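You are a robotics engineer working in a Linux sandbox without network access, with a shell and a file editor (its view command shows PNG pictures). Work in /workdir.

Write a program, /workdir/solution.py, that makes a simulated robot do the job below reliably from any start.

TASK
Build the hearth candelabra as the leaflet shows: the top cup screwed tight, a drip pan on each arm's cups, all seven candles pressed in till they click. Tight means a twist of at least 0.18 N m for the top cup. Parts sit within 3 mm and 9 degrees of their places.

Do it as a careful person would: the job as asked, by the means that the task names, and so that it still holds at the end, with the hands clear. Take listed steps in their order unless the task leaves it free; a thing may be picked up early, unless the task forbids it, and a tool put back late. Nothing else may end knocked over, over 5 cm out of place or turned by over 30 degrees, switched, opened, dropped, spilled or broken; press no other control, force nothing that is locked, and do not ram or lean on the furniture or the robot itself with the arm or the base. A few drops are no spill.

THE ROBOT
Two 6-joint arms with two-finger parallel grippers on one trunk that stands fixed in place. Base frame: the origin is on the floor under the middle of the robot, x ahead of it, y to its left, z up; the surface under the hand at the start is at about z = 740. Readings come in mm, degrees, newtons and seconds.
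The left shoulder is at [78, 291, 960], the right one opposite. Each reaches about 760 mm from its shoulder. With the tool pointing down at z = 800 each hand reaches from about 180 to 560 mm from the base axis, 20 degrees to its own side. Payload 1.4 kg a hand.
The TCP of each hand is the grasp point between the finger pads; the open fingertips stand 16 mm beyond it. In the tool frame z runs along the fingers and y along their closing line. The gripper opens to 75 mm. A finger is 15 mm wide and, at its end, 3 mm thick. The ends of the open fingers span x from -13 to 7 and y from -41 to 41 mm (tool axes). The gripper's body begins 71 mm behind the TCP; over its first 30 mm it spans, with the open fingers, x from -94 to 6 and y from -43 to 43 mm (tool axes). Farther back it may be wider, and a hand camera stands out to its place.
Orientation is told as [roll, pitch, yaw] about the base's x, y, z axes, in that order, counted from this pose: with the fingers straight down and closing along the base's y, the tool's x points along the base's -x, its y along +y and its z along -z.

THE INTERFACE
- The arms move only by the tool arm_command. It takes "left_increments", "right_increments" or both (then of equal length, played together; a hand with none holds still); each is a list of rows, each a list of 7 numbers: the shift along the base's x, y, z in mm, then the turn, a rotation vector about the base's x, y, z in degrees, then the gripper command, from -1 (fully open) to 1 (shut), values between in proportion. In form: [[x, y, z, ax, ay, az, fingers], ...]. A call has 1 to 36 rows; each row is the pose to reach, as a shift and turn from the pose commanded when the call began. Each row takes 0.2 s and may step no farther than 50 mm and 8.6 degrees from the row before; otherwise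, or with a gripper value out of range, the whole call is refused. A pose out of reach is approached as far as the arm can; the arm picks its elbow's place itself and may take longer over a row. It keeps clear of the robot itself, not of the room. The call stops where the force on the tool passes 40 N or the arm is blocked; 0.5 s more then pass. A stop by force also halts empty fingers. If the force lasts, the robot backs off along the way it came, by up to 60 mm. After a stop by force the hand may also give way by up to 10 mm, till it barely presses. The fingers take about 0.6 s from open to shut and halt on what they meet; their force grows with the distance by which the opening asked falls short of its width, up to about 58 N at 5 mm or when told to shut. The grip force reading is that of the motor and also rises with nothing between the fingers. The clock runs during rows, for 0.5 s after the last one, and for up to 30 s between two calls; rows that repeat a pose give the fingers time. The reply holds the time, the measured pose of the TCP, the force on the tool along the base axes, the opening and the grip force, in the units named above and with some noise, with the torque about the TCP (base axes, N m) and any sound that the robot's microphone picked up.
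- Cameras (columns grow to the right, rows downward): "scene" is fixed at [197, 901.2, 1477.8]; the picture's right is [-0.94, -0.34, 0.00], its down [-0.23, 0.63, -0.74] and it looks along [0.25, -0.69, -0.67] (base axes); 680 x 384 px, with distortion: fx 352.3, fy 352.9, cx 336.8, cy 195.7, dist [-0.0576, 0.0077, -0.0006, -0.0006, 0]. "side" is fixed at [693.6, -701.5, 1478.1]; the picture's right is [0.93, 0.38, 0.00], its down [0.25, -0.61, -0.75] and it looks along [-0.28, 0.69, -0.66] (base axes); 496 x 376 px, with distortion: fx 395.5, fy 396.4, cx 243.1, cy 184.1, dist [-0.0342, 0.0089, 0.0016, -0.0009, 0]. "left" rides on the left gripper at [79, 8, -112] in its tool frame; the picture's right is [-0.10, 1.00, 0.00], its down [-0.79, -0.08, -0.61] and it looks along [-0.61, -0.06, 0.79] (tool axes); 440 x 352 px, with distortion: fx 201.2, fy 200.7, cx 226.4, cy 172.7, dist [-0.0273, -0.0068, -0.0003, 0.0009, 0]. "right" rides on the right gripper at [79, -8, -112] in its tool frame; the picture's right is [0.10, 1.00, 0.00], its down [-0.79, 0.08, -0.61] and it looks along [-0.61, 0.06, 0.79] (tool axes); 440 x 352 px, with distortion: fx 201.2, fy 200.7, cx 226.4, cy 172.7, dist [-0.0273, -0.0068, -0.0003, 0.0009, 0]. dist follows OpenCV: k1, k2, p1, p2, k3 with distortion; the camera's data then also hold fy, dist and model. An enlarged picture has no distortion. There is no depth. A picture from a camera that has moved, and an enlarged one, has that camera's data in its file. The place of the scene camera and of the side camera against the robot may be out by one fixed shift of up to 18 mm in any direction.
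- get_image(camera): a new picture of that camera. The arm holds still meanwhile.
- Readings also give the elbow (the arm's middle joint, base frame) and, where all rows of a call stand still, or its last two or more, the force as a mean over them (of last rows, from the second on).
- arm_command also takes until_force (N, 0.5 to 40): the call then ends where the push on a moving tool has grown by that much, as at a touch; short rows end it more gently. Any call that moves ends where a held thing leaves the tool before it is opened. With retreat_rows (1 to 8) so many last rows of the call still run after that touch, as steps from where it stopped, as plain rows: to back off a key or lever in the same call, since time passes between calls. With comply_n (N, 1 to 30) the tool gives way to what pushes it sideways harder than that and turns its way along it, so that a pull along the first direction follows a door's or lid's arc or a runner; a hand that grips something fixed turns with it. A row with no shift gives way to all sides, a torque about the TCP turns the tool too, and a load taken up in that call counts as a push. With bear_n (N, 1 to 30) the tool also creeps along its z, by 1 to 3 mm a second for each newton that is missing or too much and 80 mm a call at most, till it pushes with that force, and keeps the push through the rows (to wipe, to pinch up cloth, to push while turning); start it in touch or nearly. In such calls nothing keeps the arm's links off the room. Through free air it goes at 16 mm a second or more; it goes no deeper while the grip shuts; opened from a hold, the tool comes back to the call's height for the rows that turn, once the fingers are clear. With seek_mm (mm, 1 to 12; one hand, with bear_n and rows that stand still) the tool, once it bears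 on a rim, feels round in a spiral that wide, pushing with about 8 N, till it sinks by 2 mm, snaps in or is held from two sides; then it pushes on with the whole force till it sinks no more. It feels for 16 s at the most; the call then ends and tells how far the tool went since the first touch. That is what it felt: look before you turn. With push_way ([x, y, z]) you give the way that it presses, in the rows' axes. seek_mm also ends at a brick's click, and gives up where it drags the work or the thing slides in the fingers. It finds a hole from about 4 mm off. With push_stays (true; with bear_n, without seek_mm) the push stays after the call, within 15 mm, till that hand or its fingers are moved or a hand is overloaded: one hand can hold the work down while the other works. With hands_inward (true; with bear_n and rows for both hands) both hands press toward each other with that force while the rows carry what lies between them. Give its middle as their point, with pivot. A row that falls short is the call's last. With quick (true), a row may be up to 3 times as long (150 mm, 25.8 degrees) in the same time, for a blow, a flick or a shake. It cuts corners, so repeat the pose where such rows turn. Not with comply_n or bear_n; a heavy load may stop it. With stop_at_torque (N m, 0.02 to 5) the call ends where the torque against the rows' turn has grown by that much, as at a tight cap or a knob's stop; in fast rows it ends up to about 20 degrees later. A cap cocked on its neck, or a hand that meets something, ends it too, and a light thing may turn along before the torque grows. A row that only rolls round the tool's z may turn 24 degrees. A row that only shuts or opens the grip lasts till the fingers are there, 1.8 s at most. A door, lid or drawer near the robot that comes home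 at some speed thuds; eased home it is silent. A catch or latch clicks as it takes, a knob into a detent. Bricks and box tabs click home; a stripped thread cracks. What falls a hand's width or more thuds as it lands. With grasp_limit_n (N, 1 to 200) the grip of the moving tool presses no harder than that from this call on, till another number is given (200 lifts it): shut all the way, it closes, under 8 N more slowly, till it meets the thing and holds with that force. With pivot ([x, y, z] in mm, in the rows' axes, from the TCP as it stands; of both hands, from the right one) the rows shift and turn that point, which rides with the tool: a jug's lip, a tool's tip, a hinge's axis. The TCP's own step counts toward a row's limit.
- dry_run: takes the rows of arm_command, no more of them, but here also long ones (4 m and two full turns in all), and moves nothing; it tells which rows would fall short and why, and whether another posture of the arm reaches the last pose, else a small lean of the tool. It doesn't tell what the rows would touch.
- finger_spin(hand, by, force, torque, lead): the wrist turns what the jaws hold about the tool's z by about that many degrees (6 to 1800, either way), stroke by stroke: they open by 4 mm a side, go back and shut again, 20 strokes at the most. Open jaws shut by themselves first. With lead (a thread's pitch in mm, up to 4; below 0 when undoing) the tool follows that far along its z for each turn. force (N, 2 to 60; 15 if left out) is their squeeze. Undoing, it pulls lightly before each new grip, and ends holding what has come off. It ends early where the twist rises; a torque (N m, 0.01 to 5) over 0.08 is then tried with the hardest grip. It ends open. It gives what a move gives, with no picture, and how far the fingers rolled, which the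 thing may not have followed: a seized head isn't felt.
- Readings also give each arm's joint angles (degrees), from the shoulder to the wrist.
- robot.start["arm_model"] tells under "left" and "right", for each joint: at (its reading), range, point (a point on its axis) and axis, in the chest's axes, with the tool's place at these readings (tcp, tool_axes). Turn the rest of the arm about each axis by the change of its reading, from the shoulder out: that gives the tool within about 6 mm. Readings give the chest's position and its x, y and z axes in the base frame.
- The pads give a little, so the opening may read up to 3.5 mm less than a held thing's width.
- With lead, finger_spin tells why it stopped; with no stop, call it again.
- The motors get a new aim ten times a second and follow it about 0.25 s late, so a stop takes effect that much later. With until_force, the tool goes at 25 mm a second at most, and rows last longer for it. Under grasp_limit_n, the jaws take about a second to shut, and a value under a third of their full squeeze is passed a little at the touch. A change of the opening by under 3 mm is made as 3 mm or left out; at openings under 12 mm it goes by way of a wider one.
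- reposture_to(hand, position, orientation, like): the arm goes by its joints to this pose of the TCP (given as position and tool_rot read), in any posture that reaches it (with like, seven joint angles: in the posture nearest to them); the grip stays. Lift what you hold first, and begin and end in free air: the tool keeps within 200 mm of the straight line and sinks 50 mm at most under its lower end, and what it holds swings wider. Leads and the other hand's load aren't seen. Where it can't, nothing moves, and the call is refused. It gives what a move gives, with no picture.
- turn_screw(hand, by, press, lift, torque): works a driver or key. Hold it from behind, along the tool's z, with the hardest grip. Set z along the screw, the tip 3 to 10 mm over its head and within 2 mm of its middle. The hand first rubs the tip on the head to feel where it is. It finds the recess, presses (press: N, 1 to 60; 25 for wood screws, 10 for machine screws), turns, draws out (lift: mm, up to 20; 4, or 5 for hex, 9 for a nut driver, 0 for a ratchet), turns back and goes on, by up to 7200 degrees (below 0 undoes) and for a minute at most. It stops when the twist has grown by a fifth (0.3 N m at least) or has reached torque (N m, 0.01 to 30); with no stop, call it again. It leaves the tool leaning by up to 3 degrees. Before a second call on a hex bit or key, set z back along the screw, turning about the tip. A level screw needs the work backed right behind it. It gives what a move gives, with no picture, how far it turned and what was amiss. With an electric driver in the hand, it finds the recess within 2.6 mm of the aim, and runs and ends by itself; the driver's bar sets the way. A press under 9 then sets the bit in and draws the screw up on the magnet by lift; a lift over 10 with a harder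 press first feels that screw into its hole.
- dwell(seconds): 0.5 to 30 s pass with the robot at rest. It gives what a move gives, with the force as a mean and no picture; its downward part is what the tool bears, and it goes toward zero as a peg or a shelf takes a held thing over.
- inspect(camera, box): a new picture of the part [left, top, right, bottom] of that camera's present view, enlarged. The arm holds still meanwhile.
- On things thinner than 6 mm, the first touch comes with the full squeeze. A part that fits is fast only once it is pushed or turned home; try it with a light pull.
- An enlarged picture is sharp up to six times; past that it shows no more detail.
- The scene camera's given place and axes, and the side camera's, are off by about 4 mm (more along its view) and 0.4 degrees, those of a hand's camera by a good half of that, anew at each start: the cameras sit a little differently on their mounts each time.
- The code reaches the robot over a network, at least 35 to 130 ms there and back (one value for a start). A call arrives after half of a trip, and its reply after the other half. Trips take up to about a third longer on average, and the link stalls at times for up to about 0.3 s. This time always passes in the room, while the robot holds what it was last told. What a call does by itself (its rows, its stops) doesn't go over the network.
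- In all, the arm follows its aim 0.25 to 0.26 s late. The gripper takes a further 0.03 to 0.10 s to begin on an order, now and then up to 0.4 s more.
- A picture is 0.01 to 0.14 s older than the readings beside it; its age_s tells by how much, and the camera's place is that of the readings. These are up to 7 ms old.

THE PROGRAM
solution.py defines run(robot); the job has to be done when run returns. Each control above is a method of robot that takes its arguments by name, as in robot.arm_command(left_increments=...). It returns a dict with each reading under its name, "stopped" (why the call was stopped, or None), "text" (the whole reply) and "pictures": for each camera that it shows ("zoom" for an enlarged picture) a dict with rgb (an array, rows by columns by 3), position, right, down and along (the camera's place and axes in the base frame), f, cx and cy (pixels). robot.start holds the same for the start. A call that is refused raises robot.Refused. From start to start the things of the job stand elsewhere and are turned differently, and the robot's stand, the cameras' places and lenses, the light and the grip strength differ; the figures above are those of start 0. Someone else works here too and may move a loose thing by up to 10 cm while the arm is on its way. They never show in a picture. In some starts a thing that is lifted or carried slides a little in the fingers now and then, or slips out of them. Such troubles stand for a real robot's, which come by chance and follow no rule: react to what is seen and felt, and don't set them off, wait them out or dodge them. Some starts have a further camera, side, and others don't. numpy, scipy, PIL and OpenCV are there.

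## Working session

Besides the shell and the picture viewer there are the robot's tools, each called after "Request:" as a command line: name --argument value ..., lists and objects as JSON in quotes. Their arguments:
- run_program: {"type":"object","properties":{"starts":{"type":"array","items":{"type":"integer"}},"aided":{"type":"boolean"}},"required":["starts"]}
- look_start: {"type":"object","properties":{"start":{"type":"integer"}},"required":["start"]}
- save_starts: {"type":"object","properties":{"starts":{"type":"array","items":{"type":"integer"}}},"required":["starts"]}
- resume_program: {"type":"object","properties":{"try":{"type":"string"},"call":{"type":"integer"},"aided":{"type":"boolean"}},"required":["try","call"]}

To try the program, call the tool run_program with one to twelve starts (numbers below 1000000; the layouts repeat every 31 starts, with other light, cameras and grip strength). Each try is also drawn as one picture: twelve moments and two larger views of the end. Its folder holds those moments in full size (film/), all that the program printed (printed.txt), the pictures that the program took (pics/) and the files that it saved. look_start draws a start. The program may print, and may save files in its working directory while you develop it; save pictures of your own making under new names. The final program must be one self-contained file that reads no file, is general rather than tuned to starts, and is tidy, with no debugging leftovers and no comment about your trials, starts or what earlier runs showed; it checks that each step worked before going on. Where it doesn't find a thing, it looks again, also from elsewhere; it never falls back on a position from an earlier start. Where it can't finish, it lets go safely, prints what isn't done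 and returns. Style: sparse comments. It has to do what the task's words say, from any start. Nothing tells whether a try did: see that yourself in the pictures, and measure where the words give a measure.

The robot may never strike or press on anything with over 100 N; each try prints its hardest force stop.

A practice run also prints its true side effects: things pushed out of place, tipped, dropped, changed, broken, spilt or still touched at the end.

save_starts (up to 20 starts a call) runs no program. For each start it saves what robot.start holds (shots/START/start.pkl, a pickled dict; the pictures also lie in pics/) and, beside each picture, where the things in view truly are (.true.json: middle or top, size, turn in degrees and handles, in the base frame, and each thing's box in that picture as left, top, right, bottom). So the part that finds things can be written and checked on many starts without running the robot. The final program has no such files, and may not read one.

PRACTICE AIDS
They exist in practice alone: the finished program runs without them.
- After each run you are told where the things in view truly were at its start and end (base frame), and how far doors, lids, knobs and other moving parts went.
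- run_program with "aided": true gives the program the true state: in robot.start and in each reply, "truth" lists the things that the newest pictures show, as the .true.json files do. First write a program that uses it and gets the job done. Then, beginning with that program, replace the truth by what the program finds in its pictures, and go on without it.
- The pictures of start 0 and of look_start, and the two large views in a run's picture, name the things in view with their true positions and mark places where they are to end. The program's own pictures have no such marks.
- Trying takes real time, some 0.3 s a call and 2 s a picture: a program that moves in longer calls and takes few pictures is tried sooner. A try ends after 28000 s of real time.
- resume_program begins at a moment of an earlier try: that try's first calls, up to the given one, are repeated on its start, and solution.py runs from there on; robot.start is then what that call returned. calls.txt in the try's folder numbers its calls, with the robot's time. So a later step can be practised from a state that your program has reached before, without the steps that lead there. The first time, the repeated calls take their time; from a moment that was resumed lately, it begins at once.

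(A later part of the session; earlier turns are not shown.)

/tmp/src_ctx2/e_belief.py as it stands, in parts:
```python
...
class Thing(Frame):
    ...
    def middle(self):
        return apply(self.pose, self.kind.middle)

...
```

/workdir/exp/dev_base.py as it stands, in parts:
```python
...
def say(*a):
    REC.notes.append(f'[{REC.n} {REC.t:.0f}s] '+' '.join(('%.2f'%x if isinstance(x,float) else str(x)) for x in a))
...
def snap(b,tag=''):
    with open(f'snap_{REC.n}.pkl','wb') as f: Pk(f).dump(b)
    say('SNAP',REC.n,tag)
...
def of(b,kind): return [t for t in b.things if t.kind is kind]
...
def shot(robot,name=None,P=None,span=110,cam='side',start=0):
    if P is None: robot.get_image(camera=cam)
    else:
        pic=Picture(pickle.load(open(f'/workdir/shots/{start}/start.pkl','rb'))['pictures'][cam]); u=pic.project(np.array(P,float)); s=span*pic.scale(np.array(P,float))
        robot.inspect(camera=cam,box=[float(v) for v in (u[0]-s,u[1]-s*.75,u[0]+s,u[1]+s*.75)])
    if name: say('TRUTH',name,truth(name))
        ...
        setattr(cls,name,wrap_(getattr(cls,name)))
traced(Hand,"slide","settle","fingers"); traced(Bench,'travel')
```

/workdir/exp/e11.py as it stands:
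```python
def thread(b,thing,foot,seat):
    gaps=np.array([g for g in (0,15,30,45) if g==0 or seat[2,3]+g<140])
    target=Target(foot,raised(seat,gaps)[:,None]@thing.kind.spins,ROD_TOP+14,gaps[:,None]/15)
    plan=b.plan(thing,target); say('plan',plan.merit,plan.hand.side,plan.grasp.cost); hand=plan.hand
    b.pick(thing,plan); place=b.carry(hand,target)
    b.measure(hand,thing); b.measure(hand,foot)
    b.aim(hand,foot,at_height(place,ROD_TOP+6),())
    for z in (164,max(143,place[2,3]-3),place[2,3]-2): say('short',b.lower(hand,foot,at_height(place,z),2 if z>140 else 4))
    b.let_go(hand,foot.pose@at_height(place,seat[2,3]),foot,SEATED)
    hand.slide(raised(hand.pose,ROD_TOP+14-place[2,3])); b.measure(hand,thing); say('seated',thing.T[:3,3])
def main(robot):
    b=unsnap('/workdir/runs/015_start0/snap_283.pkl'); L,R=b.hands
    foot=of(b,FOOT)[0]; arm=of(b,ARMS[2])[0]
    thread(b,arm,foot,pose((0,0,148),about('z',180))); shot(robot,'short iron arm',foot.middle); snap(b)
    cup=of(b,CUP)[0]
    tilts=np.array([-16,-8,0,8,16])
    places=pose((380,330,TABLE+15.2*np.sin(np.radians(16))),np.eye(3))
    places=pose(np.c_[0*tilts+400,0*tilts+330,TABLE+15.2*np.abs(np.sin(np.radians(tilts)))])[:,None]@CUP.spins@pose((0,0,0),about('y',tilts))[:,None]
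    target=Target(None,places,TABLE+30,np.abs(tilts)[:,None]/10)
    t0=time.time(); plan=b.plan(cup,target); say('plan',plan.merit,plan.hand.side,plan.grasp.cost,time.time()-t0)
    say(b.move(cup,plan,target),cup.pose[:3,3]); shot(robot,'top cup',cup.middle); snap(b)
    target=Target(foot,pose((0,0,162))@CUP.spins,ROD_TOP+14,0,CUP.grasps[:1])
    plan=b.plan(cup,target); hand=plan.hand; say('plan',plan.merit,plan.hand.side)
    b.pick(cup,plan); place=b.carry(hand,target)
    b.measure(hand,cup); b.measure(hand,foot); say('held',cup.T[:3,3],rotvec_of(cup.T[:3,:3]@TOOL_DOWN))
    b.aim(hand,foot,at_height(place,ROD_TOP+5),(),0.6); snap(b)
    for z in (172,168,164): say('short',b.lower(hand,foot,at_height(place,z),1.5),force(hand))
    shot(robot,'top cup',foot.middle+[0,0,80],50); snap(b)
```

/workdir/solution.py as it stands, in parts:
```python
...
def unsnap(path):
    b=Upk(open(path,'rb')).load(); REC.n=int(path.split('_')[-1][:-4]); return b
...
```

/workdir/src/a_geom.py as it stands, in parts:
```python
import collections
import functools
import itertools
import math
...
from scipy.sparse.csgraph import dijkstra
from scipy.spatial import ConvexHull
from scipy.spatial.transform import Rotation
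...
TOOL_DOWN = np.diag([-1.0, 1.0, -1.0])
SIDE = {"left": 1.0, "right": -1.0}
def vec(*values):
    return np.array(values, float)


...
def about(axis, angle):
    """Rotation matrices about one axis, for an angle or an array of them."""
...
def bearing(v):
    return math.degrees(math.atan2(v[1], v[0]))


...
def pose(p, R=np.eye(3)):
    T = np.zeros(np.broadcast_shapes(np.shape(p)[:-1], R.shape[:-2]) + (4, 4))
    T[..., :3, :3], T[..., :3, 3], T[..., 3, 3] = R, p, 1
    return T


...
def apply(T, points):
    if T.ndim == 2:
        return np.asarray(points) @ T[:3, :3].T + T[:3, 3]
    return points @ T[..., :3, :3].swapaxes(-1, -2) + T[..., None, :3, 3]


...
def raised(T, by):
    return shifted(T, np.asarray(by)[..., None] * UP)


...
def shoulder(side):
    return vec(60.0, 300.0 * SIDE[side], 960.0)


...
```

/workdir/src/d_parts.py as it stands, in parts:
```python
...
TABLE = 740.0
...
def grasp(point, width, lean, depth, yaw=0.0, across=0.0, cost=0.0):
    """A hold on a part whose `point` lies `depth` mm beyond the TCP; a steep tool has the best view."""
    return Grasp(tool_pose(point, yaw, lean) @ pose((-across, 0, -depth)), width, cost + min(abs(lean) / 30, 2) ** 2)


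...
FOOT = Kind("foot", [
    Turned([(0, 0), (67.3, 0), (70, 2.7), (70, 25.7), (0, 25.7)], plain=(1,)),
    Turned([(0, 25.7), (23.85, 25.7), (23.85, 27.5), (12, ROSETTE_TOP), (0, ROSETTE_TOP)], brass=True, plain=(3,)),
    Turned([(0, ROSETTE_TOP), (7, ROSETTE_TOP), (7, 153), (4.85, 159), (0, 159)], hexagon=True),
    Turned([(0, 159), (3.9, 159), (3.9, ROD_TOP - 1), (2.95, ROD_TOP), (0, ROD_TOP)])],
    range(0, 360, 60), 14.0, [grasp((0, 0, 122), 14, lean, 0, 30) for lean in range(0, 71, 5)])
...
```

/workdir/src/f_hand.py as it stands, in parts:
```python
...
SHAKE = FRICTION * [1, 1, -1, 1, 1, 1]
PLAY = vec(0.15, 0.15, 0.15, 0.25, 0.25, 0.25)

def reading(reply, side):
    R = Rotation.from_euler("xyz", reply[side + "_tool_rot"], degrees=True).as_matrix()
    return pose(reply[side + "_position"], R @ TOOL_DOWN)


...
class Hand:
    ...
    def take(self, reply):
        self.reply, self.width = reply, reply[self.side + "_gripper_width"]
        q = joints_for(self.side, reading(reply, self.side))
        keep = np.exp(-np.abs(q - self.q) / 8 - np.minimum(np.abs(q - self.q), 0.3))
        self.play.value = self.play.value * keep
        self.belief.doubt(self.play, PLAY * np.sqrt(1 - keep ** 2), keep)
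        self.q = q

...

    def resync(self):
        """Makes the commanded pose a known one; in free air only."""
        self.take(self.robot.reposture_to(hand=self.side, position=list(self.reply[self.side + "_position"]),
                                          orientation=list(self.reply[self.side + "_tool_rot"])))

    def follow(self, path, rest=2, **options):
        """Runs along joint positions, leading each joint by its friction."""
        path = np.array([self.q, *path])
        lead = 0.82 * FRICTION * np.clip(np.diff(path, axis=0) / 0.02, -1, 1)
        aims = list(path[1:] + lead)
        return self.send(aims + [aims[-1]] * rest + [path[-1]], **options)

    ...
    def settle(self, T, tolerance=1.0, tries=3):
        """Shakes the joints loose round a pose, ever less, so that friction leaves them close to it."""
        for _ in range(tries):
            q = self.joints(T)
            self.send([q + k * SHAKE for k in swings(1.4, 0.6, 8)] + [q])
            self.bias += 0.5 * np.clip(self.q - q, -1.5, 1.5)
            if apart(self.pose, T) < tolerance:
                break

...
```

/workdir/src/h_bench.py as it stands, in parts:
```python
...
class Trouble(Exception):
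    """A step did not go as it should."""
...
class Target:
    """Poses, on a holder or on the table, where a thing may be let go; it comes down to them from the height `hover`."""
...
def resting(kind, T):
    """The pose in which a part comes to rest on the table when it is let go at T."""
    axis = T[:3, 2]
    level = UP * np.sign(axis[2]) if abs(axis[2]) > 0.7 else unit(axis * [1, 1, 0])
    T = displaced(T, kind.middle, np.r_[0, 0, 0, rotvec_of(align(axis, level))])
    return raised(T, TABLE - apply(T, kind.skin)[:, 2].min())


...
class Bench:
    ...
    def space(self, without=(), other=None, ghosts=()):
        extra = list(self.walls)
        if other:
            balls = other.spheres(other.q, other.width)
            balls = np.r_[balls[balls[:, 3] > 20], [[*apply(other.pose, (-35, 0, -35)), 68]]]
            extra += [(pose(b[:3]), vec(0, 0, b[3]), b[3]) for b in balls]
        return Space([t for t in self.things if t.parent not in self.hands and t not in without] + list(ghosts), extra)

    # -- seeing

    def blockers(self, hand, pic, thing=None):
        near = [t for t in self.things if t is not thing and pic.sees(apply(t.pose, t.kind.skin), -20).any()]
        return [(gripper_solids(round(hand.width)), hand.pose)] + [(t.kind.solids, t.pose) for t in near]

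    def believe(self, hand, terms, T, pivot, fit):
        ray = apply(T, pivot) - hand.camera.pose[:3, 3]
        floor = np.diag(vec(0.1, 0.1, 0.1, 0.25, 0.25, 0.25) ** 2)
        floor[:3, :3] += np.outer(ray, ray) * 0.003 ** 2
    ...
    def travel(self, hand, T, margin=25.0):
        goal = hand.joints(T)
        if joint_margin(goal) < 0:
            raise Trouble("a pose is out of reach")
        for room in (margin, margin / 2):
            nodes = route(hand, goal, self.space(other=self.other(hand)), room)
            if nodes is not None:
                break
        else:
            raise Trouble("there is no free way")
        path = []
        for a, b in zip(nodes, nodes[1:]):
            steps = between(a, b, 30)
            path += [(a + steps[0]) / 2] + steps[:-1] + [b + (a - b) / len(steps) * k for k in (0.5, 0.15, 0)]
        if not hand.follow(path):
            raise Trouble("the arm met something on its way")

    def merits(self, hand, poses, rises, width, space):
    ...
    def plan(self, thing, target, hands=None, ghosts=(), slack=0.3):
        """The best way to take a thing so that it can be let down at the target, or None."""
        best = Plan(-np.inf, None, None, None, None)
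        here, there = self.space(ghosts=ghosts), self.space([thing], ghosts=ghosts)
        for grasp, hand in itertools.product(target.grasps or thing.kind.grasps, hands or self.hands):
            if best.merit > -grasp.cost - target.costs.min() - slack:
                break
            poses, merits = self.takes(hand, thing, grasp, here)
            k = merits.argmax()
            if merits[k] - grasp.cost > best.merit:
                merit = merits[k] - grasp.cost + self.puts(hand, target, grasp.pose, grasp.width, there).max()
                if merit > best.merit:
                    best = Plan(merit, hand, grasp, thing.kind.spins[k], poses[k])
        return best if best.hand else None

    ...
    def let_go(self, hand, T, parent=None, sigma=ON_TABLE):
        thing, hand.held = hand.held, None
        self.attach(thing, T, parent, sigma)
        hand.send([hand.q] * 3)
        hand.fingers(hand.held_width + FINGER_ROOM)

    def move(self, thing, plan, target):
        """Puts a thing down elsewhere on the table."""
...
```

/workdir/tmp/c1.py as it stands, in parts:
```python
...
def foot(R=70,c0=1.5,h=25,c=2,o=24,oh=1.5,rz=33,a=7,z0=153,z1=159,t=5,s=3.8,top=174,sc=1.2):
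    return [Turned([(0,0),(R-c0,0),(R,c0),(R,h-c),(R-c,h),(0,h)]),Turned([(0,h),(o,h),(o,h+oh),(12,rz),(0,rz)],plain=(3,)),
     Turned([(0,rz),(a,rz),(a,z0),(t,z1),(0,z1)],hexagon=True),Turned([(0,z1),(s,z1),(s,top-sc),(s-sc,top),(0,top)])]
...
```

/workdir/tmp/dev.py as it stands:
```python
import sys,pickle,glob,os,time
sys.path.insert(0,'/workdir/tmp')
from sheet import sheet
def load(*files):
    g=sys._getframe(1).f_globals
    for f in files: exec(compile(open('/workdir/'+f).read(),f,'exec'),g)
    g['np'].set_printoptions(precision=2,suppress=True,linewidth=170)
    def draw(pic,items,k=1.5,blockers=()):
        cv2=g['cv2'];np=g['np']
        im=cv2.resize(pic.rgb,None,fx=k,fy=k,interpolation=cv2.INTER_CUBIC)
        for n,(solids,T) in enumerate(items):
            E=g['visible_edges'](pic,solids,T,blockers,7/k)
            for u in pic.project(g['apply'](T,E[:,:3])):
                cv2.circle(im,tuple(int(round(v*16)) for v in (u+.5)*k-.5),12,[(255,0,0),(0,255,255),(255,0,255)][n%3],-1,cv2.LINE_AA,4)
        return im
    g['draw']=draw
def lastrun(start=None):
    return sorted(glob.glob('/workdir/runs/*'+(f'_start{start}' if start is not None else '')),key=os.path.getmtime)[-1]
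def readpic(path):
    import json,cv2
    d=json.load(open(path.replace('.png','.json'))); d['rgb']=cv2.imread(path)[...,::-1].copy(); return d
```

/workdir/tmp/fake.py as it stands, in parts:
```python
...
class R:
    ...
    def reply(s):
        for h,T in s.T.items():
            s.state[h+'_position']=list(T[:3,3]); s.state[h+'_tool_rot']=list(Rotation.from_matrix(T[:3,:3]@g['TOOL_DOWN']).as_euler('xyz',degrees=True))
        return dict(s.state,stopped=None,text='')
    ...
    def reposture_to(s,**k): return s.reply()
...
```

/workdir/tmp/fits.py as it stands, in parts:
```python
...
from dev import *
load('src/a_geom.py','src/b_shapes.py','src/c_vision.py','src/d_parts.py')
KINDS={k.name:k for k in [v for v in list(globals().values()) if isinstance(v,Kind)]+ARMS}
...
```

```bash
cd /workdir && cat > src/k_stage.py <<'E'
# ---------------------------------------------------------------- making room on the table

@contextlib.contextmanager
def supposing(thing, T):
    before = thing.T, thing.parent
    thing.T, thing.parent = T, None
    try:
        yield
    finally:
        thing.T, thing.parent = before


def outline_of(kind, T):
    return apply(T, kind.skin[::3])[:, :2]


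def stops_for(bench, thing, ghosts, lying):
    """Free places on the table, as targets, the handiest first."""
    kind = thing.kind
    taken = cKDTree(np.concatenate([outline_of(t.kind, t.pose) for t in [*bench.things, *ghosts] if t is not thing]))
    spots = np.array([(x, y, TABLE) for x in range(240, 521, 20) for y in range(-560, 561, 20)], float)
    room = taken.query(spots[:, :2])[0] - min(kind.radius, 45)
    spans = np.array([np.linalg.norm((spots - shoulder(side))[:, :2], axis=1) for side in SIDE])
    nearer = spans[int(thing.middle[1] < 0)]
    costs = np.abs(spans - 340).min(0) + 0.1 * np.abs(nearer - 340) + 2 * np.maximum(70 - room, 0)
    chosen = []
    for k in np.argsort(costs):
        if room[k] < 20 or any(np.linalg.norm(spots[k] - c) < 55 for c in chosen) or not bench.on_table(spots[k], 45):
            continue
        chosen.append(spots[k])
        out = bearing(spots[k] - shoulder(list(SIDE)[spans[:, k].argmin()]))
        for yaw in (0, 180, 40, -40, 140, -140, 90, -90) if lying else (0,) if kind.round else (0, 30, -30, 60, -60, 90):
            T = resting(kind, pose(spots[k], about("z", out + yaw) @ about("y", 90 * lying)) @ pose(-kind.middle))
            points = outline_of(kind, T)
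            if taken.query(points)[0].min() > 20 and bench.on_table(points, 15):
                yield T, table_target(kind, T, tipped=not lying and not thing.upright)
        if len(chosen) == 16:
            return


def table_target(kind, T, tipped):
    """A part that is being stood up may be let go while it still leans a little."""
    tilts = vec(0, -8, 8, -16, 16) if tipped else vec(0)
    places = T @ kind.spins @ pose((0, 0, 0), about("y", tilts))[:, None]
    places = raised(places, TABLE - apply(places, kind.skin)[..., 2].min(-1))
    return Target(None, places, T[2, 3] + 30, np.abs(tilts)[:, None] / 8)


def find_moves(bench, thing, target, ghosts=(), hands=None):
    """The stops on the table, two at most, by way of which a thing gets to a target; None if there are none."""
    if bench.plan(thing, target, hands, ghosts, np.inf):
        return []
    last = []
    for T, stop in stops_for(bench, thing, ghosts, lying=False):
        with supposing(thing, T):
            if not bench.plan(thing, target, hands, ghosts, np.inf):
                continue
        if bench.plan(thing, stop, slack=np.inf):
            return [stop]
        last.append(stop)
        if len(last) == 8:
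            break
    for T, stop in stops_for(bench, thing, (), lying=not thing.upright) if last else ():
        if bench.plan(thing, stop, slack=np.inf):
            with supposing(thing, T):
                for second in last[:3]:
                    if bench.plan(thing, second, slack=np.inf):
                        return [stop, second]
    return None
E
python3 - <<'E'
p='src/a_geom.py'; s=open(p).read()
s=s.replace("import collections\n","import collections\nimport contextlib\n").replace("import ConvexHull","import ConvexHull, cKDTree"); open(p,'w').write(s)
p='src/h_bench.py'; s=open(p).read()
s=s.replace("            if best.merit > -grasp.cost - target.costs.min() - slack:","            if best.hand and best.merit > -grasp.cost - target.costs.min() - slack:")
s=s.replace("    # -- seeing\n",'''    def on_table(self, points, margin):
        return np.min(np.asarray(points)[..., 0]) > 215 + margin

    # -- seeing
''')
open(p,'w').write(s)
p='exp/e11.py'; s=open(p).read()
i=s.index("    tilts=np"); j=s.index("    target=Target(foot,pose((0,0,162))")
s=s[:i]+s[j:]
s=s.replace("    plan=b.plan(cup,target); hand","""    t0=time.time(); stops=find_moves(b,cup,target); say('moves',[x.places[0,:3,3] for x in stops],time.time()-t0)
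    for stop in stops:
        plan=b.plan(cup,stop); say('plan',plan.merit,plan.hand.side,plan.grasp.cost); say(b.move(cup,plan,stop),cup.pose[:3,3]); shot(robot,'top cup',cup.middle); snap(b)
    plan=b.plan(cup,target); hand""")
open(p,'w').write(s)
E
./build.sh src/[a-k]*.py exp/dev_base.py exp/e11.py && timeout 500 python3 tmp/fake.py | tail -12; grep -v "slide\|settle\|fingers" /tmp/fake/notes.txt | cut -c1-130 | tail -22
```

```text
calls 335 real 2 cpu 3
[299 0s]     travel l [331. 206. 802.] err [-0. -0.  0. -0.  0.  0.] F [0. 0. 0.]
[304 0s]     travel l [360. 459. 792.] err [ 0. -0. -0. -0. -0.  0.] F [0. 0. 0.]
[309 0s] True [378.09 469.65 755.61]
[310 0s] TRUTH top cup []
[310 0s] SNAP 310 
[310 0s] plan -3.12 left 1.78
[311 0s]     travel l [362. 461. 801.] err [ 0. -0. -0. -0. -0. -0.] F [0. 0. 0.]
[317 0s]     travel l [360. 463. 789.] err [ 0. -0.  0. -0. -0.  0.] F [0. 0. 0.]
[322 0s] True [359.9  457.15 740.  ]
[323 0s] TRUTH top cup []
[323 0s] SNAP 323 
[323 0s] plan -0.53 left
[324 0s]     travel l [360. 457. 805.] err [ 0. -0. -0. -0. -0. -0.] F [0. 0. 0.]
[330 0s]     travel l [358.  42. 948.] err [-0. -0.  0. -0.  0. -0.] F [0. 0. 0.]
[330 0s] held [-0.  0. 20.] [-0. -0. -0.]
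[331 0s]   aim [-0. -0.  0. -0.  0. -0.]
[331 0s] SNAP 331 
[332 0s] short 0.00 [0.2 0.1 0.4]
[333 0s] short 0.00 [0.2 0.1 0.4]
[334 0s] short 0.00 [0.2 0.1 0.4]
[335 0s] TRUTH top cup []
[335 0s] SNAP 335 
```

Request:
resume_program --try "runs/015_start0" --call 283 --aided true

```text
start 0: the program ran to its end; ended at 869 s after 42 calls; force stops 0; side effects: none; picture: runs/017_start0/film.png
truly, at the start (base frame, mm): candelabra foot middle [483.0, 116.0, 827.0], turned 91.0 degrees; brass sleeve middle [242.0, 247.0, 754.0], turned 20.0 degrees; long iron arm middle [515.0, 433.0, 760.0], turned 0.0 degrees; brass sleeve middle [450.0, 263.0, 754.0], turned 71.0 degrees; medium iron arm middle [473.0, 339.0, 760.0], turned 1.0 degrees; brass sleeve middle [359.0, 53.0, 754.0], turned 158.0 degrees; short iron arm middle [344.0, 578.0, 760.0], turned 23.0 degrees; drip pan middle [281.0, 10.0, 745.0], turned 154.0 degrees; drip pan middle [430.0, -53.0, 745.0], turned 163.0 degrees; drip pan middle [343.0, -252.0, 745.0], turned 151.0 degrees; drip pan middle [391.0, 239.0, 745.0], turned 92.0 degrees; drip pan middle [356.0, -400.0, 745.0], turned 13.0 degrees; drip pan middle [542.0, -8.0, 745.0], turned -50.0 degrees; top cup middle [325.0, 203.0, 756.0], turned -78.0 degrees; dinner candle middle [490.0, -135.0, 794.0], turned -94.0 degrees; dinner candle middle [486.0, -187.0, 794.0], turned -94.0 degrees
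truly, at the end (base frame, mm): candelabra foot middle [354.0, 42.0, 827.0], turned 60.0 degrees; brass sleeve middle [354.0, 42.0, 790.0], turned 48.0 degrees; long iron arm middle [354.0, 42.0, 824.0], turned -58.0 degrees; brass sleeve middle [354.0, 41.0, 832.0], turned 36.0 degrees; medium iron arm middle [354.0, 42.0, 866.0], turned -3.0 degrees; brass sleeve middle [354.0, 42.0, 874.0], turned 136.0 degrees; short iron arm middle [371.0, 129.0, 797.0], turned -117.0 degrees; drip pan middle [326.0, -323.0, 745.0], turned 96.0 degrees; drip pan middle [415.0, -466.0, 745.0], turned 96.0 degrees; drip pan middle [343.0, -252.0, 745.0], turned 151.0 degrees; drip pan middle [240.0, 462.0, 745.0], turned 132.0 degrees; drip pan middle [356.0, -400.0, 745.0], turned 13.0 degrees; drip pan middle [542.0, -8.0, 745.0], turned -50.0 degrees; top cup middle [390.0, 269.0, 755.0], turned -169.0 degrees; dinner candle middle [490.0, -135.0, 794.0], turned -94.0 degrees; dinner candle middle [486.0, -187.0, 794.0], turned -94.0 degrees
n(cup,stop); say('plan',plan.merit,plan.hand.side,plan.grasp.cost); say(b.move(cup,plan,stop),cup.pose[:3,3]); shot(robot,'top cup',cup.middle); snap(b)
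                                                                                      ~~~~~~^^^^^^^^^^^^^^^
  File "solution.py", line 1131, in move
    self.pick(thing, plan)
    ~~~~~~~~~^^^^^^^^^^^^^
  File "solution.py", line 1101, in pick
    raise Trouble(f"the {name} isn't where it was")
<run_path>.Trouble: the top cup isn't where it was

calls 325 real 131 cpu 6
```

```bash
cd /workdir && cut -c1-150 runs/017_start0/notes.txt | head -56; cd tmp; python3 fits.py 017 "short arm" foot "top cup"
```

```text
[283 747s] plan -0.57 left 0.19
[284 754s]     travel l [367. 588. 804.] err [-4.5 17.1  4.5  2.3 -0.8  0.3] F [ 1. -1.  0.]
[285 754s]   fit short arm sup 0.76 n 314 d [ 9.6  3.5  0.3  0.1 -0.  -0.5] sd [10.6 10.4  1.4  0.4  0.4  5.2]
[286 756s]     slide l [376. 591. 796.] err [-4.4 18.8  5.2  2.4 -0.9  0.4] F [ 0. -1.  0.]
[288 764s]     settle l [376. 591. 796.] err [ 0.4  9.1  2.4  1.2 -0.7 -0. ] F [0. 0. 0.]
[289 768s]     slide l [376. 591. 759.] err [-3.1  5.8  3.2  0.7 -0.3  0.4] F [-0. -1. -0.]
[291 776s]     settle l [376. 591. 759.] err [ 0.1  2.   0.5  0.3 -0.1  0.2] F [0. 1. 0.]
[292 778s]     fingers l 0 w 11.50
[293 781s]     slide l [376. 593. 800.] err [ 1.7  2.3 -2.2  0.2 -0.2  0. ] F [ 1.  0. -3.]
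[294 788s]     travel l [345.  19. 948.] err [-15.7  -7.2   0.2  -3.5  -1.8   1.2] F [ 1. -0. -2.]
[295 788s]   fit short arm sup 0.77 n 248 d [-0.5 -0.3  0.2 -0.2  0.9  0.5] sd [1.3 2.  2.  2.7 2.  1.5]
[296 788s]   fit foot sup 0.80 n 209 d [-0.4 -0.4 -1.2  0.2  0.1 -0. ] sd [1.9 2.  1.3 0.3 0.3 0.4]
[298 797s]     settle l [345.  20. 939.] err [-10.9  -4.1  -2.3  -3.   -1.6   0.7] F [ 1. -2. -3.]
[299 797s]   fit foot sup 0.87 n 196 d [-0.1 -0.1 -0.5  0.2 -0.1  0. ] sd [1.6 1.7 1.1 0.3 0.3 0.4]
[299 797s]   aim [-10.53  -4.83  -2.76  -3.08  -1.61   0.73]
[301 806s]     settle l [345.  20. 939.] err [-4.9  0.5 -5.1 -2.  -1.4  0.2] F [ 1. -0. -2.]
[302 806s]   fit foot sup 0.92 n 157 d [-0.2 -0.1 -0.6  0.1 -0.1 -0.1] sd [1.5 1.5 1.1 0.3 0.3 0.4]
[302 806s]   aim [-4.41  0.01 -5.08 -2.03 -1.45  0.22]
[304 814s]     settle l [345.  20. 939.] err [-4.   1.6 -9.2 -0.9 -0.6 -0.1] F [ 1. -0. -2.]
[305 814s]   fit foot sup 0.93 n 162 d [-0.2  0.1 -0.9  0.1  0.  -0.1] sd [1.3 1.4 1.1 0.3 0.3 0.4]
[305 814s]   aim [-3.65  1.16 -8.8  -0.98 -0.65 -0.09]
[307 823s]     settle l [345.  20. 939.] err [ -2.6   3.2 -12.1  -0.   -0.   -0. ] F [-1.  0. -3.]
[308 823s]   fit foot sup 0.91 n 168 d [ 0.2  0.7 -0.6  0.2 -0.1 -0. ] sd [1.3 1.4 1.1 0.3 0.2 0.4]
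[308 823s]   aim [ -2.76   2.61 -11.63  -0.15  -0.01  -0.07]
[310 832s]     settle l [345.  20. 939.] err [-2.7  2.5 -8.7  0.4  0.4 -0.1] F [-0.  1. -3.]
[311 832s]   fit foot sup 0.91 n 172 d [-0.3 -0.1 -0.7  0.   0.1 -0. ] sd [1.3 1.4 1.1 0.3 0.2 0.4]
[311 832s]   aim [-2.64  2.66 -8.13  0.35  0.37 -0.05]
[313 840s]     settle l [345.  20. 939.] err [-2.7  3.1 -2.6  0.4  0.5 -0.2] F [ 0.  0. -2.]
[314 840s]   fit foot sup 0.89 n 174 d [-0.3 -0.4 -0.3  0.1 -0.1 -0.1] sd [1.2 1.3 0.9 0.2 0.2 0.4]
[314 840s]   aim [-2.52  3.53 -2.41  0.43  0.48 -0.11]
[315 843s]     slide l [345.  20. 923.] err [-3.5  4.2  9.5  0.7  0.5  0.5] F [-2.  0.  3.]
[315 843s] short 9.63
[316 848s]     slide l [345.  20. 904.] err [-3.2  4.4 23.8  0.  -0.2  0.5] F [-2.  1. 12.]
[316 848s] short 23.89
[317 851s]     slide l [345.  20. 905.] err [-3.8  3.9 22.8  0.1 -0.4  0.4] F [-2.  1.  9.]
[317 851s] short 22.91
[319 855s]     fingers l 28.00 w 27.50
[320 857s]     slide l [341.  24. 969.] err [-1.1  1.2 -6.2  0.4  0.3 -0.1] F [ 0.  0. -0.]
[321 857s]   fit short arm sup 0.18 n 366 d [-0.8  4.4 -2.1  0.1  1.8  1.7] sd [1.5 1.6 1.3 1.2 1.2 2. ]
[321 857s] seated [  0.   0. 148.]
[322 857s] TRUTH short iron arm [([371.0, 129.0, 797.0], -117.0, 49)]
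[322 857s] SNAP 322 
[322 857s] moves [array([378.09, 469.65, 755.7 ]), array([360., 460., 740.])] 1.96
[322 857s] plan -4.37 left 4.00
[324 869s]     travel l [331. 206. 802.] err [ 0.7  9.3  0.5  1.5  8.  -0.6] F [-2.  1.  1.]
[325 869s]   fit top cup sup 0.02 n 456 d [ 8.6 -1.1  0.8 -0.3 -0.1  0.6] sd [2.8 2.5 1.  0.3 0.4 1.6]
[325 869s] Traceback (most recent call last):
  File "solution.py", line 1306, in run
    try: main(REC)
         ~~~~^^^^^
  File "solution.py", line 1349, in main
    plan=b.plan(cup,stop); say('plan',plan.merit,plan.hand.side,plan.grasp.cost); say(b.move(cup,plan,stop),cup.pose[:3,3]); shot(robot,'top cup',cup.
                                                                                      ~~~~~~^^^^^^^^^^^^^^^
  File "solution.py", line 1131, in move
    self.pick(thing, plan)
    ~~~~~~~~~^^^^^^^^^^^^^
```

View /workdir/tmp/a.png

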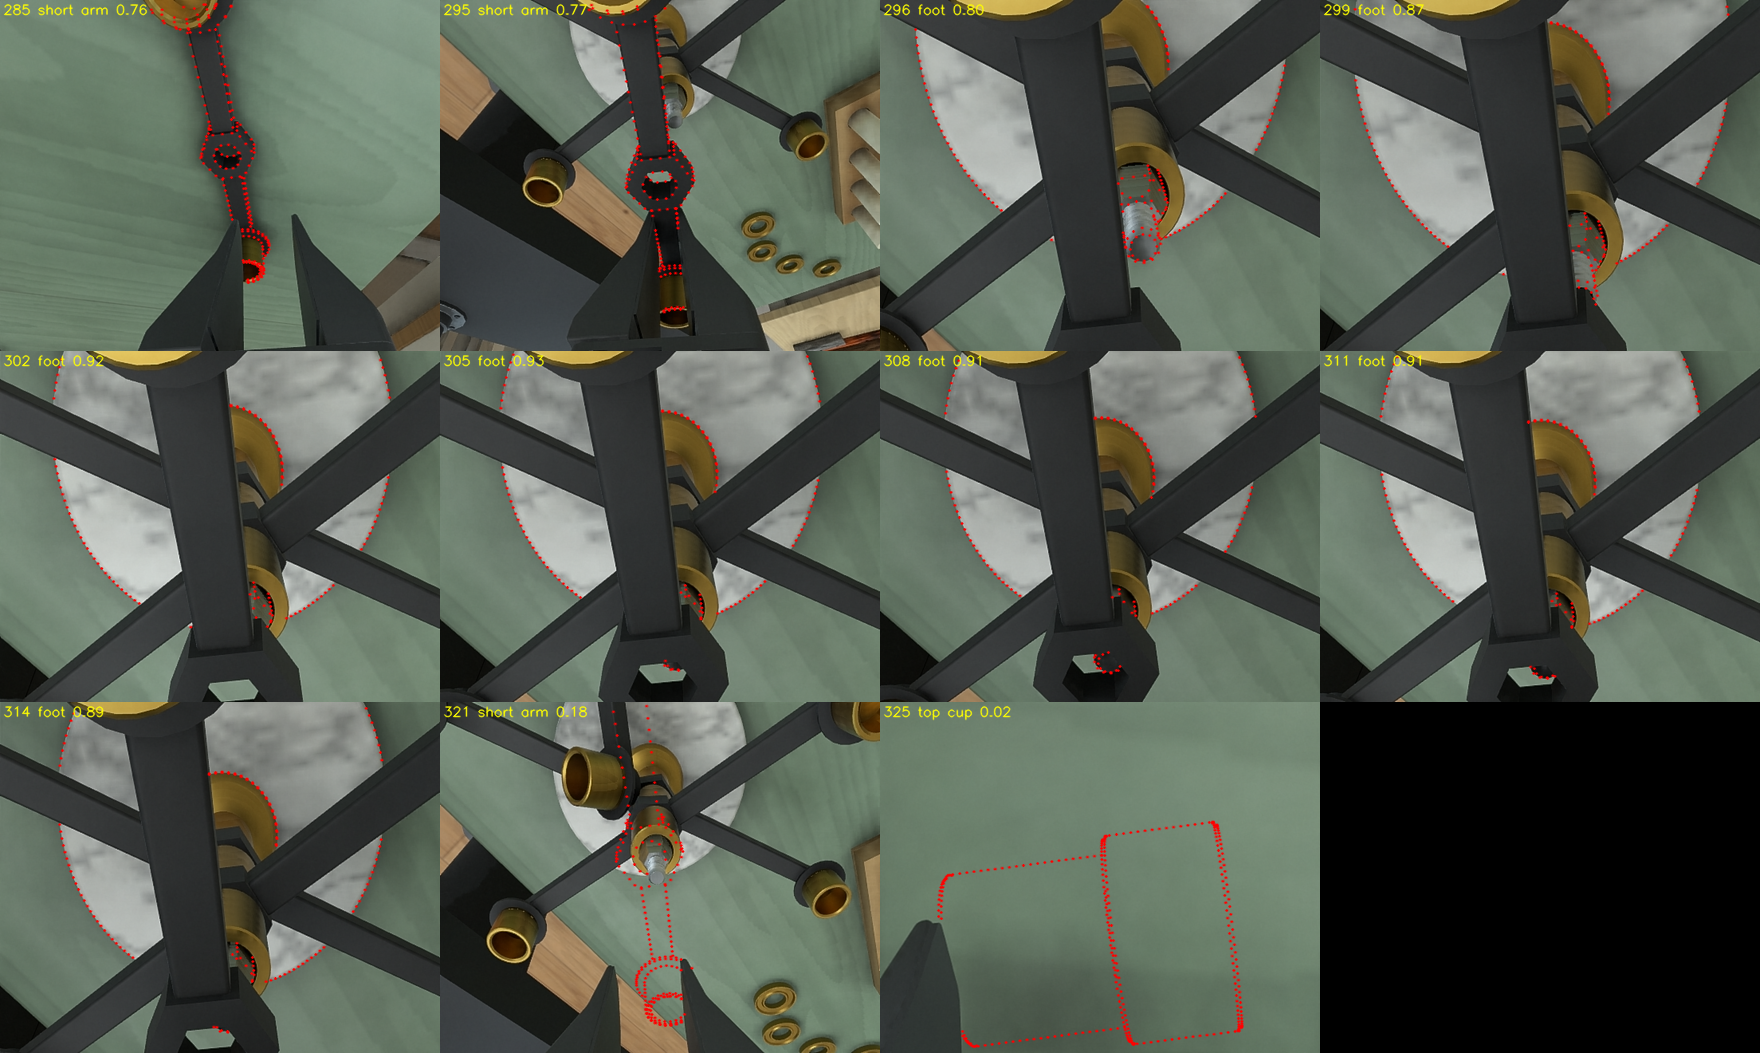

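```bash
cd /workdir && cat > tmp/sol.py <<'E'
"""loads the dev build as globals"""
import sys,pickle
def loadsol(G,path='/workdir/solution.py'):
    exec(compile(open(path).read(),'solution.py','exec'),G)
    class R:
        Refused=Exception; start=pickle.load(open('/workdir/shots/0/start.pkl','rb'))
    G['REC']=G['Rec'](R())
E
cd tmp; python3 - <<'E'
from sol import *
loadsol(globals())
import glob
for f in sorted(glob.glob('/workdir/runs/01[0457]*/snap_*.pkl')):
    b=unsnap(f); print(f[14:],b.hands[0].bias,b.hands[1].bias)
E
```

```text
010_start0/snap_141.pkl [-0.02  0.54  0.16  0.11  0.11  0.05] [ 0.08 -0.06 -0.23  0.02 -0.02  0.05]
014_start0/snap_167.pkl [-0.06 -0.01  0.07 -0.02  0.04  0.05] [ 0.08 -0.06 -0.23  0.02 -0.02  0.05]
015_start0/snap_195.pkl [ 0.01 -0.04 -0.02  0.75  0.25  0.01] [ 0.08 -0.06 -0.23  0.02 -0.02  0.05]
015_start0/snap_219.pkl [-0.03 -0.17  0.13  0.05  0.15  0.03] [ 0.08 -0.06 -0.23  0.02 -0.02  0.05]
015_start0/snap_253.pkl [-0.13 -0.16  0.07  0.23 -0.31  0.02] [ 0.08 -0.06 -0.23  0.02 -0.02  0.05]
015_start0/snap_283.pkl [-1.54  0.09 -0.37  3.44  3.73  3.68] [ 0.08 -0.06 -0.23  0.02 -0.02  0.05]
017_start0/snap_322.pkl [-2.01 -6.25  8.47 -6.29  3.08  4.73] [ 0.08 -0.06 -0.23  0.02 -0.02  0.05]
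```

```bash
cd /workdir && python3 - <<'E'
import pickle,collections,re,glob
calls,_=pickle.load(open('/workdir/runs/015_start0/log.pkl','rb'))
for c in calls:
    if 258<=c[0]<=264:
        print(c[0],[l for l in c[3]['text'].split('\n') if not re.match(r'(left|right|chest|t:)',l)],c[3]['left_wrist_torque'])
odd=collections.Counter()
for f in glob.glob('/workdir/runs/01*/log.pkl'):
    for c in pickle.load(open(f,'rb'))[0]:
        for l in c[3]['text'].split('\n'):
            if not re.match(r'(left|right|chest|t:)',l): odd[re.sub(r'[-\d.]+','#',l)[:200]]+=1
for k,v in odd.most_common(12): print(v,k)
E
grep -n "^2[56][0-9]" runs/015_start0/calls.txt | sed -n 9,16p | cut -c1-200
```

```text
258 [] [-0.01, -0.03, 0.01]
259 [] [0.02, 0.07, 0.0]
260 [] [0.01, 0.0, 0.03]
261 [] [-0.02, -0.04, 0.01]
262 [] [-0.01, 0.0, -0.03]
263 [] [0.0, -0.04, -0.02]
264 [] [-0.07, -0.09, -0.03]
78 # times; it has an f, cx and cy of its own
3 taken
258:258 688.5 s arm_command
259:259 690.2 s arm_command
260:260 694.2 s arm_command
261:261 695.5 s arm_command
262:262 696.7 s arm_command
263:263 698.2 s arm_command
264:264 701.2 s arm_command
265:265 701.4 s inspect
```

```bash
cd /workdir
python3 - <<'E'
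p='src/f_hand.py'; s=open(p).read()
i=s.index("    def resync"); j=s.index("    def follow")
s=s[:i]+'''    def resync(self):
        """Restates the commanded pose, which a row that fell short changes without notice; in free air only."""
        angles = Rotation.from_matrix(self.command[:3, :3] @ TOOL_DOWN).as_euler("xyz", degrees=True)
        with contextlib.suppress(self.robot.Refused):
            self.take(self.robot.reposture_to(hand=self.side, position=self.command[:3, 3].tolist(),
                                              orientation=angles.tolist(), like=self.reply[self.side + "_joint angles"]))

'''+s[j:]
s=s.replace("            self.bias += 0.5 * np.clip(self.q - q, -1.5, 1.5)\n","            self.bias = np.clip(self.bias + 0.5 * (self.q - q), -BIAS_LIMIT, BIAS_LIMIT)\n")
s=s.replace("PLAY = vec","BIAS_LIMIT = vec(0.25, 0.7, 0.7, 1.0, 1.0, 0.5)\nPLAY = vec")
open(p,'w').write(s)
p='src/h_bench.py'; s=open(p).read()
s=s.replace('''        if not hand.follow(path):
            raise Trouble("the arm met something on its way")
''','''        hand.bias *= 0.5
        if not hand.follow(path):
            raise Trouble("the arm met something on its way")
        hand.resync()
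''')
open(p,'w').write(s)
p='exp/e11.py'; s=open(p).read()
s=s.replace("    foot=of(b,FOOT)[0]; arm=","    L.command=reading(robot.start,'left'); L.bias*=0; L.resync(); say('resynced',L.reply['left_position'],L.command[:3,3])\n    foot=of(b,FOOT)[0]; arm=")
s=s.replace("    b.let_go(hand,foot.pose@at","    assert (hand.held.pose-foot.pose@place)[2,3]<4\n    b.let_go(hand,foot.pose@at")
open(p,'w').write(s)
E
sed -i 's/^traced(Hand,"slide","settle","fingers")/traced(Hand,"slide","settle","fingers","resync")/' exp/dev_base.py
./build.sh src/[a-k]*.py exp/dev_base.py exp/e11.py && timeout 500 python3 tmp/fake.py | tail -3
```

```text
numpy.linalg.LinAlgError: SVD did not converge

calls 297 real 0 cpu 0
numpy/linalg/_linalg.py:2431: RuntimeWarning: invalid value encountered in det
  r = _umath_linalg.det(a, signature=signature)
```

Request:
resume_program --try "runs/015_start0" --call 283 --aided true

```text
start 0: the program ran to its end; ended at 981 s after 99 calls; force stops 0; side effects: cd top is still touched; picture: runs/018_start0/film.png
truly, at the start (base frame, mm): candelabra foot middle [483.0, 116.0, 827.0], turned 91.0 degrees; brass sleeve middle [242.0, 247.0, 754.0], turned 20.0 degrees; long iron arm middle [515.0, 433.0, 760.0], turned 0.0 degrees; brass sleeve middle [450.0, 263.0, 754.0], turned 71.0 degrees; medium iron arm middle [473.0, 339.0, 760.0], turned 1.0 degrees; brass sleeve middle [359.0, 53.0, 754.0], turned 158.0 degrees; short iron arm middle [344.0, 578.0, 760.0], turned 23.0 degrees; drip pan middle [281.0, 10.0, 745.0], turned 154.0 degrees; drip pan middle [430.0, -53.0, 745.0], turned 163.0 degrees; drip pan middle [343.0, -252.0, 745.0], turned 151.0 degrees; drip pan middle [391.0, 239.0, 745.0], turned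 92.0 degrees; drip pan middle [356.0, -400.0, 745.0], turned 13.0 degrees; drip pan middle [542.0, -8.0, 745.0], turned -50.0 degrees; top cup middle [325.0, 203.0, 756.0], turned -78.0 degrees; dinner candle middle [490.0, -135.0, 794.0], turned -94.0 degrees; dinner candle middle [486.0, -187.0, 794.0], turned -94.0 degrees
truly, at the end (base frame, mm): candelabra foot middle [354.0, 42.0, 827.0], turned 60.0 degrees; brass sleeve middle [354.0, 42.0, 790.0], turned 48.0 degrees; long iron arm middle [354.0, 42.0, 824.0], turned -59.0 degrees; brass sleeve middle [354.0, 41.0, 832.0], turned 37.0 degrees; medium iron arm middle [353.0, 42.0, 866.0], turned 0.0 degrees; brass sleeve middle [354.0, 42.0, 874.0], turned 139.0 degrees; short iron arm middle [354.0, 42.0, 908.0], turned -120.0 degrees; drip pan middle [326.0, -323.0, 745.0], turned 96.0 degrees; drip pan middle [415.0, -466.0, 745.0], turned 96.0 degrees; drip pan middle [343.0, -252.0, 745.0], turned 151.0 degrees; drip pan middle [240.0, 462.0, 745.0], turned 132.0 degrees; drip pan middle [356.0, -400.0, 745.0], turned 13.0 degrees; drip pan middle [542.0, -8.0, 745.0], turned -50.0 degrees; top cup middle [354.0, 42.0, 930.0], turned 177.0 degrees; dinner candle middle [490.0, -135.0, 794.0], turned -94.0 degrees; dinner candle middle [486.0, -187.0, 794.0], turned -94.0 degrees
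calls 382 real 234 cpu 9
```

```bash
cd /workdir && cut -c1-140 runs/018_start0/notes.txt | grep -v "fit foot\|fit short"; cd tmp; python3 fits.py 018 "top cup"; python3 - <<'E'
from dev import *
import cv2
a=cv2.imread('a.png')[...,::-1]; f=sorted(glob.glob('/workdir/runs/018_start0/pics/*.png'),key=os.path.getmtime)[-1]
b=cv2.imread(f)[...,::-1]; b=cv2.resize(b,(440,352)); a=a.copy(); a[-352:,-440:]=b; cv2.imwrite('a.png',a[...,::-1])
E
```

```text
[284 748s]     resync l
[284 748s] resynced [354.6, 47.4, 955.9] [354.5  47.3 956. ]
[284 748s] plan -0.57 left 0.19
[286 756s]     resync l
[286 756s]     travel l [367. 588. 804.] err [-1.2  0.3  1.3  0.   0.2  0.2] F [-0.  0. -0.]
[288 758s]     slide l [376. 591. 796.] err [ 0.8  2.9  4.2  0.4 -0.5  0.2] F [-0. -0. -0.]
[289 762s]     settle l [376. 591. 796.] err [-0.3 -0.8  0.1 -0.1 -0.  -0.1] F [1. 0. 0.]
[290 765s]     slide l [376. 591. 759.] err [ 0.3  1.3  2.5  0.1 -0.1 -0. ] F [-0. -1.  0.]
[291 770s]     settle l [376. 591. 759.] err [-0.1  0.1 -0.5  0.  -0.   0.1] F [ 1. -0. -1.]
[292 771s]     fingers l 0 w 11.50
[293 774s]     slide l [376. 591. 799.] err [ 1.7  1.8 -1.8  0.2 -0.2  0.1] F [ 1.  2. -2.]
[295 782s]     resync l
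[295 782s]     travel l [346.  20. 947.] err [ 0.8  0.  -2.   0.3  0.3  0.5] F [ 1. -2. -2.]
[299 791s]     settle l [346.  20. 938.] err [ 0.1 -0.7  0.4 -0.2 -0.1  0. ] F [ 0. -0. -3.]
[300 791s]   aim [-0.1  -1.38  0.83 -0.4  -0.02  0.02]
[302 800s]     settle l [346.  20. 938.] err [ 0.3  0.9 -0.8  0.3  0.1  0.1] F [ 1. -1. -2.]
[303 800s]   aim [ 0.31  1.41 -0.37  0.28 -0.    0.11]
[304 804s]     settle l [346.  20. 938.] err [ 0.1 -0.   0.3 -0.1 -0.  -0.1] F [-0.  0. -3.]
[305 804s]   aim [-0.1  -0.29  0.39 -0.16 -0.01 -0.08]
[306 808s]     slide l [346.  20. 922.] err [-0.2  0.2  3.4 -0.2 -0.1 -0.1] F [ 0. -0. -2.]
[306 808s] short 3.33
[307 812s]     slide l [346.  20. 903.] err [-0.9  0.2  3.1 -0.3 -0.3 -0.1] F [-1.  2. -2.]
[307 812s] short 3.02
[308 813s]     slide l [346.  20. 904.] err [-0.6 -0.2  2.9 -0.1  0.   0. ] F [-1.  0. -2.]
[308 813s] short 2.82
[310 816s]     fingers l 28.00 w 27.50
[311 818s]     slide l [345.  20. 947.] err [ 2.  -1.7  0.1 -0.2 -0.2  0. ] F [ 1. -2.  0.]
[312 818s] seated [ -0.14   0.06 147.99]
[313 818s] TRUTH short iron arm [([354.0, 42.0, 908.0], -120.0, 0)]
[313 818s] SNAP 313 
[313 818s] moves [array([420.5, 300. , 755.7]), array([400., 300., 740.])] 2.16
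[313 818s] plan -4.37 left 4.00
[316 831s]     resync l
[316 831s]     travel l [330. 206. 802.] err [-2.9  2.1 -1.8  0.6  0.5 -0.1] F [-2.  0. -1.]
[317 831s]   fit top cup sup 0.61 n 525 d [-1.6 -1.5  0.1  0.3  0.1  0.1] sd [2.8 2.5 0.8 0.3 0.4 1.6]
[318 832s]     slide l [330. 205. 794.] err [-3.5  3.5  0.3  0.3  0.4 -0.2] F [-0.  0. -0.]
[319 837s]     settle l [330. 205. 794.] err [ 0.4  1.5 -0.6  0.1 -0.1  0.1] F [0. 0. 0.]
[320 840s]     slide l [330. 205. 762.] err [-2.9  0.8  0.6  0.2  0.4 -0.1] F [ 0. -0.  0.]
[321 844s]     settle l [330. 205. 762.] err [-0.9 -0.4 -0.8  0.   0.3 -0. ] F [ 1. -0. -1.]
[322 845s]     fingers l 0 w 40.80
[323 848s]     slide l [329. 205. 801.] err [ 1.8 -0.4  0.6 -0.1 -0.2  0. ] F [-0. -1. -2.]
[324 848s]   fit top cup sup 0.66 n 557 d [-0.2 -0.1 -0.3  0.2  0.   0.3] sd [2.  0.6 2.1 1.6 3.  1.5]
[326 853s]     resync l
[326 853s]     travel l [400. 300. 791.] err [-2.7 -1.4 -0.  -0.2  0.2  0.3] F [-1.  0. -1.]
[327 855s]     slide l [400. 300. 773.] err [-2.1 -0.7  0.3 -0.2  0.3  0.1] F [-1. -0. -1.]
[328 857s]     slide l [400. 300. 759.] err [-2.2 -1.2  1.3 -0.1  0.4  0. ] F [-2.  0.  1.]
[330 860s]     fingers l 57.00 w 56.80
[331 862s]     slide l [398. 298. 801.] err [ 3.3 -0.7  0.6 -0.2 -0.7  0. ] F [ 0.  1. -0.]
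[332 862s]   fit top cup sup 0.68 n 329 d [-0.5  5.8 -1.3 -0.   0.2  0. ] sd [10.3 10.3  1.1  0.3  0.4  5. ]
[332 862s] True [418.65 304.62 755.6 ]
[333 862s] TRUTH top cup [([391.0, 303.0, 755.0], 90.0, 90)]
[333 862s] SNAP 333 
[333 862s] plan -3.12 left 1.78
[335 870s]     resync l
[335 870s]     travel l [401. 305. 801.] err [-4.2  0.  -3.7  0.4  0.8 -0.2] F [-0. -0. -0.]
[336 870s]   fit top cup sup 0.68 n 661 d [ 0.7 -0.8 -0.5  0.   0.1 -0.2] sd [3.  2.6 1.4 0.3 0.4 1.6]
[337 872s]     slide l [401. 304. 793.] err [ 1.1  0.8 -0.5  0.3  0.3  0.1] F [-0. -0. -1.]
[338 875s]     slide l [401. 304. 761.] err [-4.3  0.6 -2.5  0.1  1.  -0. ] F [-0. -1. -0.]
[339 879s]     settle l [401. 304. 761.] err [-0.9 -0.9  0.8 -0.2 -0.1 -0.1] F [-0. -0. -0.]
[340 880s]     fingers l 0 w 29.20
[341 883s]     slide l [401. 303. 802.] err [ 5.1  0.7  4.6 -0.1 -1.1  0.1] F [ 0.  0. -1.]
[342 883s]   fit top cup sup 0.75 n 800 d [-1.1 -0.2 -0.6 -0.  -0.1  0.1] sd [2.  0.7 2.3 1.5 3.  1.5]
[344 892s]     resync l
[344 892s]     travel l [402. 297. 789.] err [ 3.1 -1.1  2.2 -0.5 -1.   0.5] F [ 0.  0. -1.]
[345 894s]     slide l [402. 297. 773.] err [ 0.2  0.1  1.4 -0.1  0.   0.1] F [ 1. -0. -1.]
[346 896s]     slide l [402. 297. 759.] err [ 3.8 -0.4  3.1 -0.4 -0.8  0.2] F [ 0.  0. -1.]
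[348 905s]     settle l [402. 297. 759.] err [ 1.9 -1.   2.4 -0.1 -0.2 -0.1] F [ 2. -1. -1.]
[350 907s]     fingers l 47.00 w 47.20
[351 910s]     slide l [404. 295. 805.] err [ 0.2  0.1 -5.4  0.1  0.1 -0. ] F [ 2. -0. -0.]
[352 910s]   fit top cup sup 0.77 n 433 d [ 0.8 -2.2  0.6  0.4  0.3 -0. ] sd [10.2 10.2  1.2  0.3  0.4  5. ]
[352 910s] True [401.8  298.75 740.01]
[353 910s] TRUTH top cup [([397.0, 297.0, 760.0], -40.0, 0)]
[353 910s] SNAP 353 
[353 910s] plan -0.53 left
[355 915s]     resync l
[355 915s]     travel l [402. 299. 805.] err [-4.   0.1 -3.8  0.4  0.9 -0.3] F [ 0. -0. -1.]
[356 915s]   fit top cup sup 0.73 n 674 d [ 1.3  0.1 -0.9  0.   0.   0. ] sd [2.9 2.6 1.  0.3 0.4 5.2]
[357 917s]     slide l [403. 299. 797.] err [ 0.9 -0.5  1.2  0.2 -0.2 -0.3] F [0. 0. 0.]
[358 920s]     slide l [403. 299. 760.] err [-2.2 -0.8 -0.2  0.1 -0.1 -0.3] F [-0.  0. -1.]
[360 928s]     settle l [403. 299. 760.] err [-0.2  0.7 -1.2 -0.   0.1  0.1] F [-0. -0.  0.]
[361 930s]     fingers l 0 w 31.00
[362 933s]     slide l [403. 300. 799.] err [ 1.7 -1.  -1.5 -0.  -0.3 -0.1] F [ 0. -1. -1.]
[365 943s]     resync l
[365 943s]     travel l [358.  42. 947.] err [-0.4 -1.1  0.8 -0.4 -0.   0. ] F [ 0.  0. -1.]
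[366 943s]   fit top cup sup 0.79 n 679 d [-0.1  0.1 -0.7 -0.1 -0.1  0. ] sd [1.9 1.5 2.  2.1 2.6 1.5]
[367 943s] held [-0.23 -0.07 19.51] [-0.14 -0.14  0.22]
[369 952s]     settle l [359.  42. 939.] err [-0.5  0.4 -1.3  0.2 -0.  -0.1] F [ 0. -1. -1.]
[370 952s]   aim [-0.49  0.64 -1.05  0.18 -0.   -0.04]
[371 956s]     settle l [359.  42. 938.] err [-0.6 -0.4 -0.3 -0.1  0.   0.1] F [ 0.  0. -0.]
[372 956s]   aim [-0.57 -0.49 -0.03 -0.12  0.04  0.15]
[374 965s]     settle l [359.  42. 938.] err [ 0.9 -0.1 -0.4 -0.  -0.   0.1] F [ 1. -1. -1.]
[375 965s]   aim [ 0.5  -0.74 -0.19 -0.15  0.   -0.  ]
[377 973s]     settle l [359.  42. 939.] err [ 0.2  0.6  0.4 -0.2 -0.1  0.1] F [-0. -0. -2.]
[378 973s]   aim [ 0.26  0.38  0.61 -0.22 -0.08  0.1 ]
[378 973s] SNAP 378 
[379 976s]     slide l [359.  42. 931.] err [-0.1  0.5  1.9 -0.1 -0.1  0. ] F [-1.  1. -2.]
[379 976s] short 1.93 [-1.2  0.6 -2. ]
[380 978s]     slide l [359.  42. 927.] err [-0.9 -0.4  1.2 -0.2 -0.1 -0.1] F [-1.  1. -2.]
[380 978s] short 1.18 [-0.8  0.9 -1.8]
[381 980s]     slide l [359.  42. 923.] err [-0.6 -0.4  5.  -0.2 -0.1 -0.1] F [-1. -0.  2.]
[381 980s] short 5.05 [-0.6 -0.5  1.7]
[382 980s] TRUTH top cup [([354.0, 42.0, 930.0], 177.0, 0)]
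[382 980s] SNAP 382 
```

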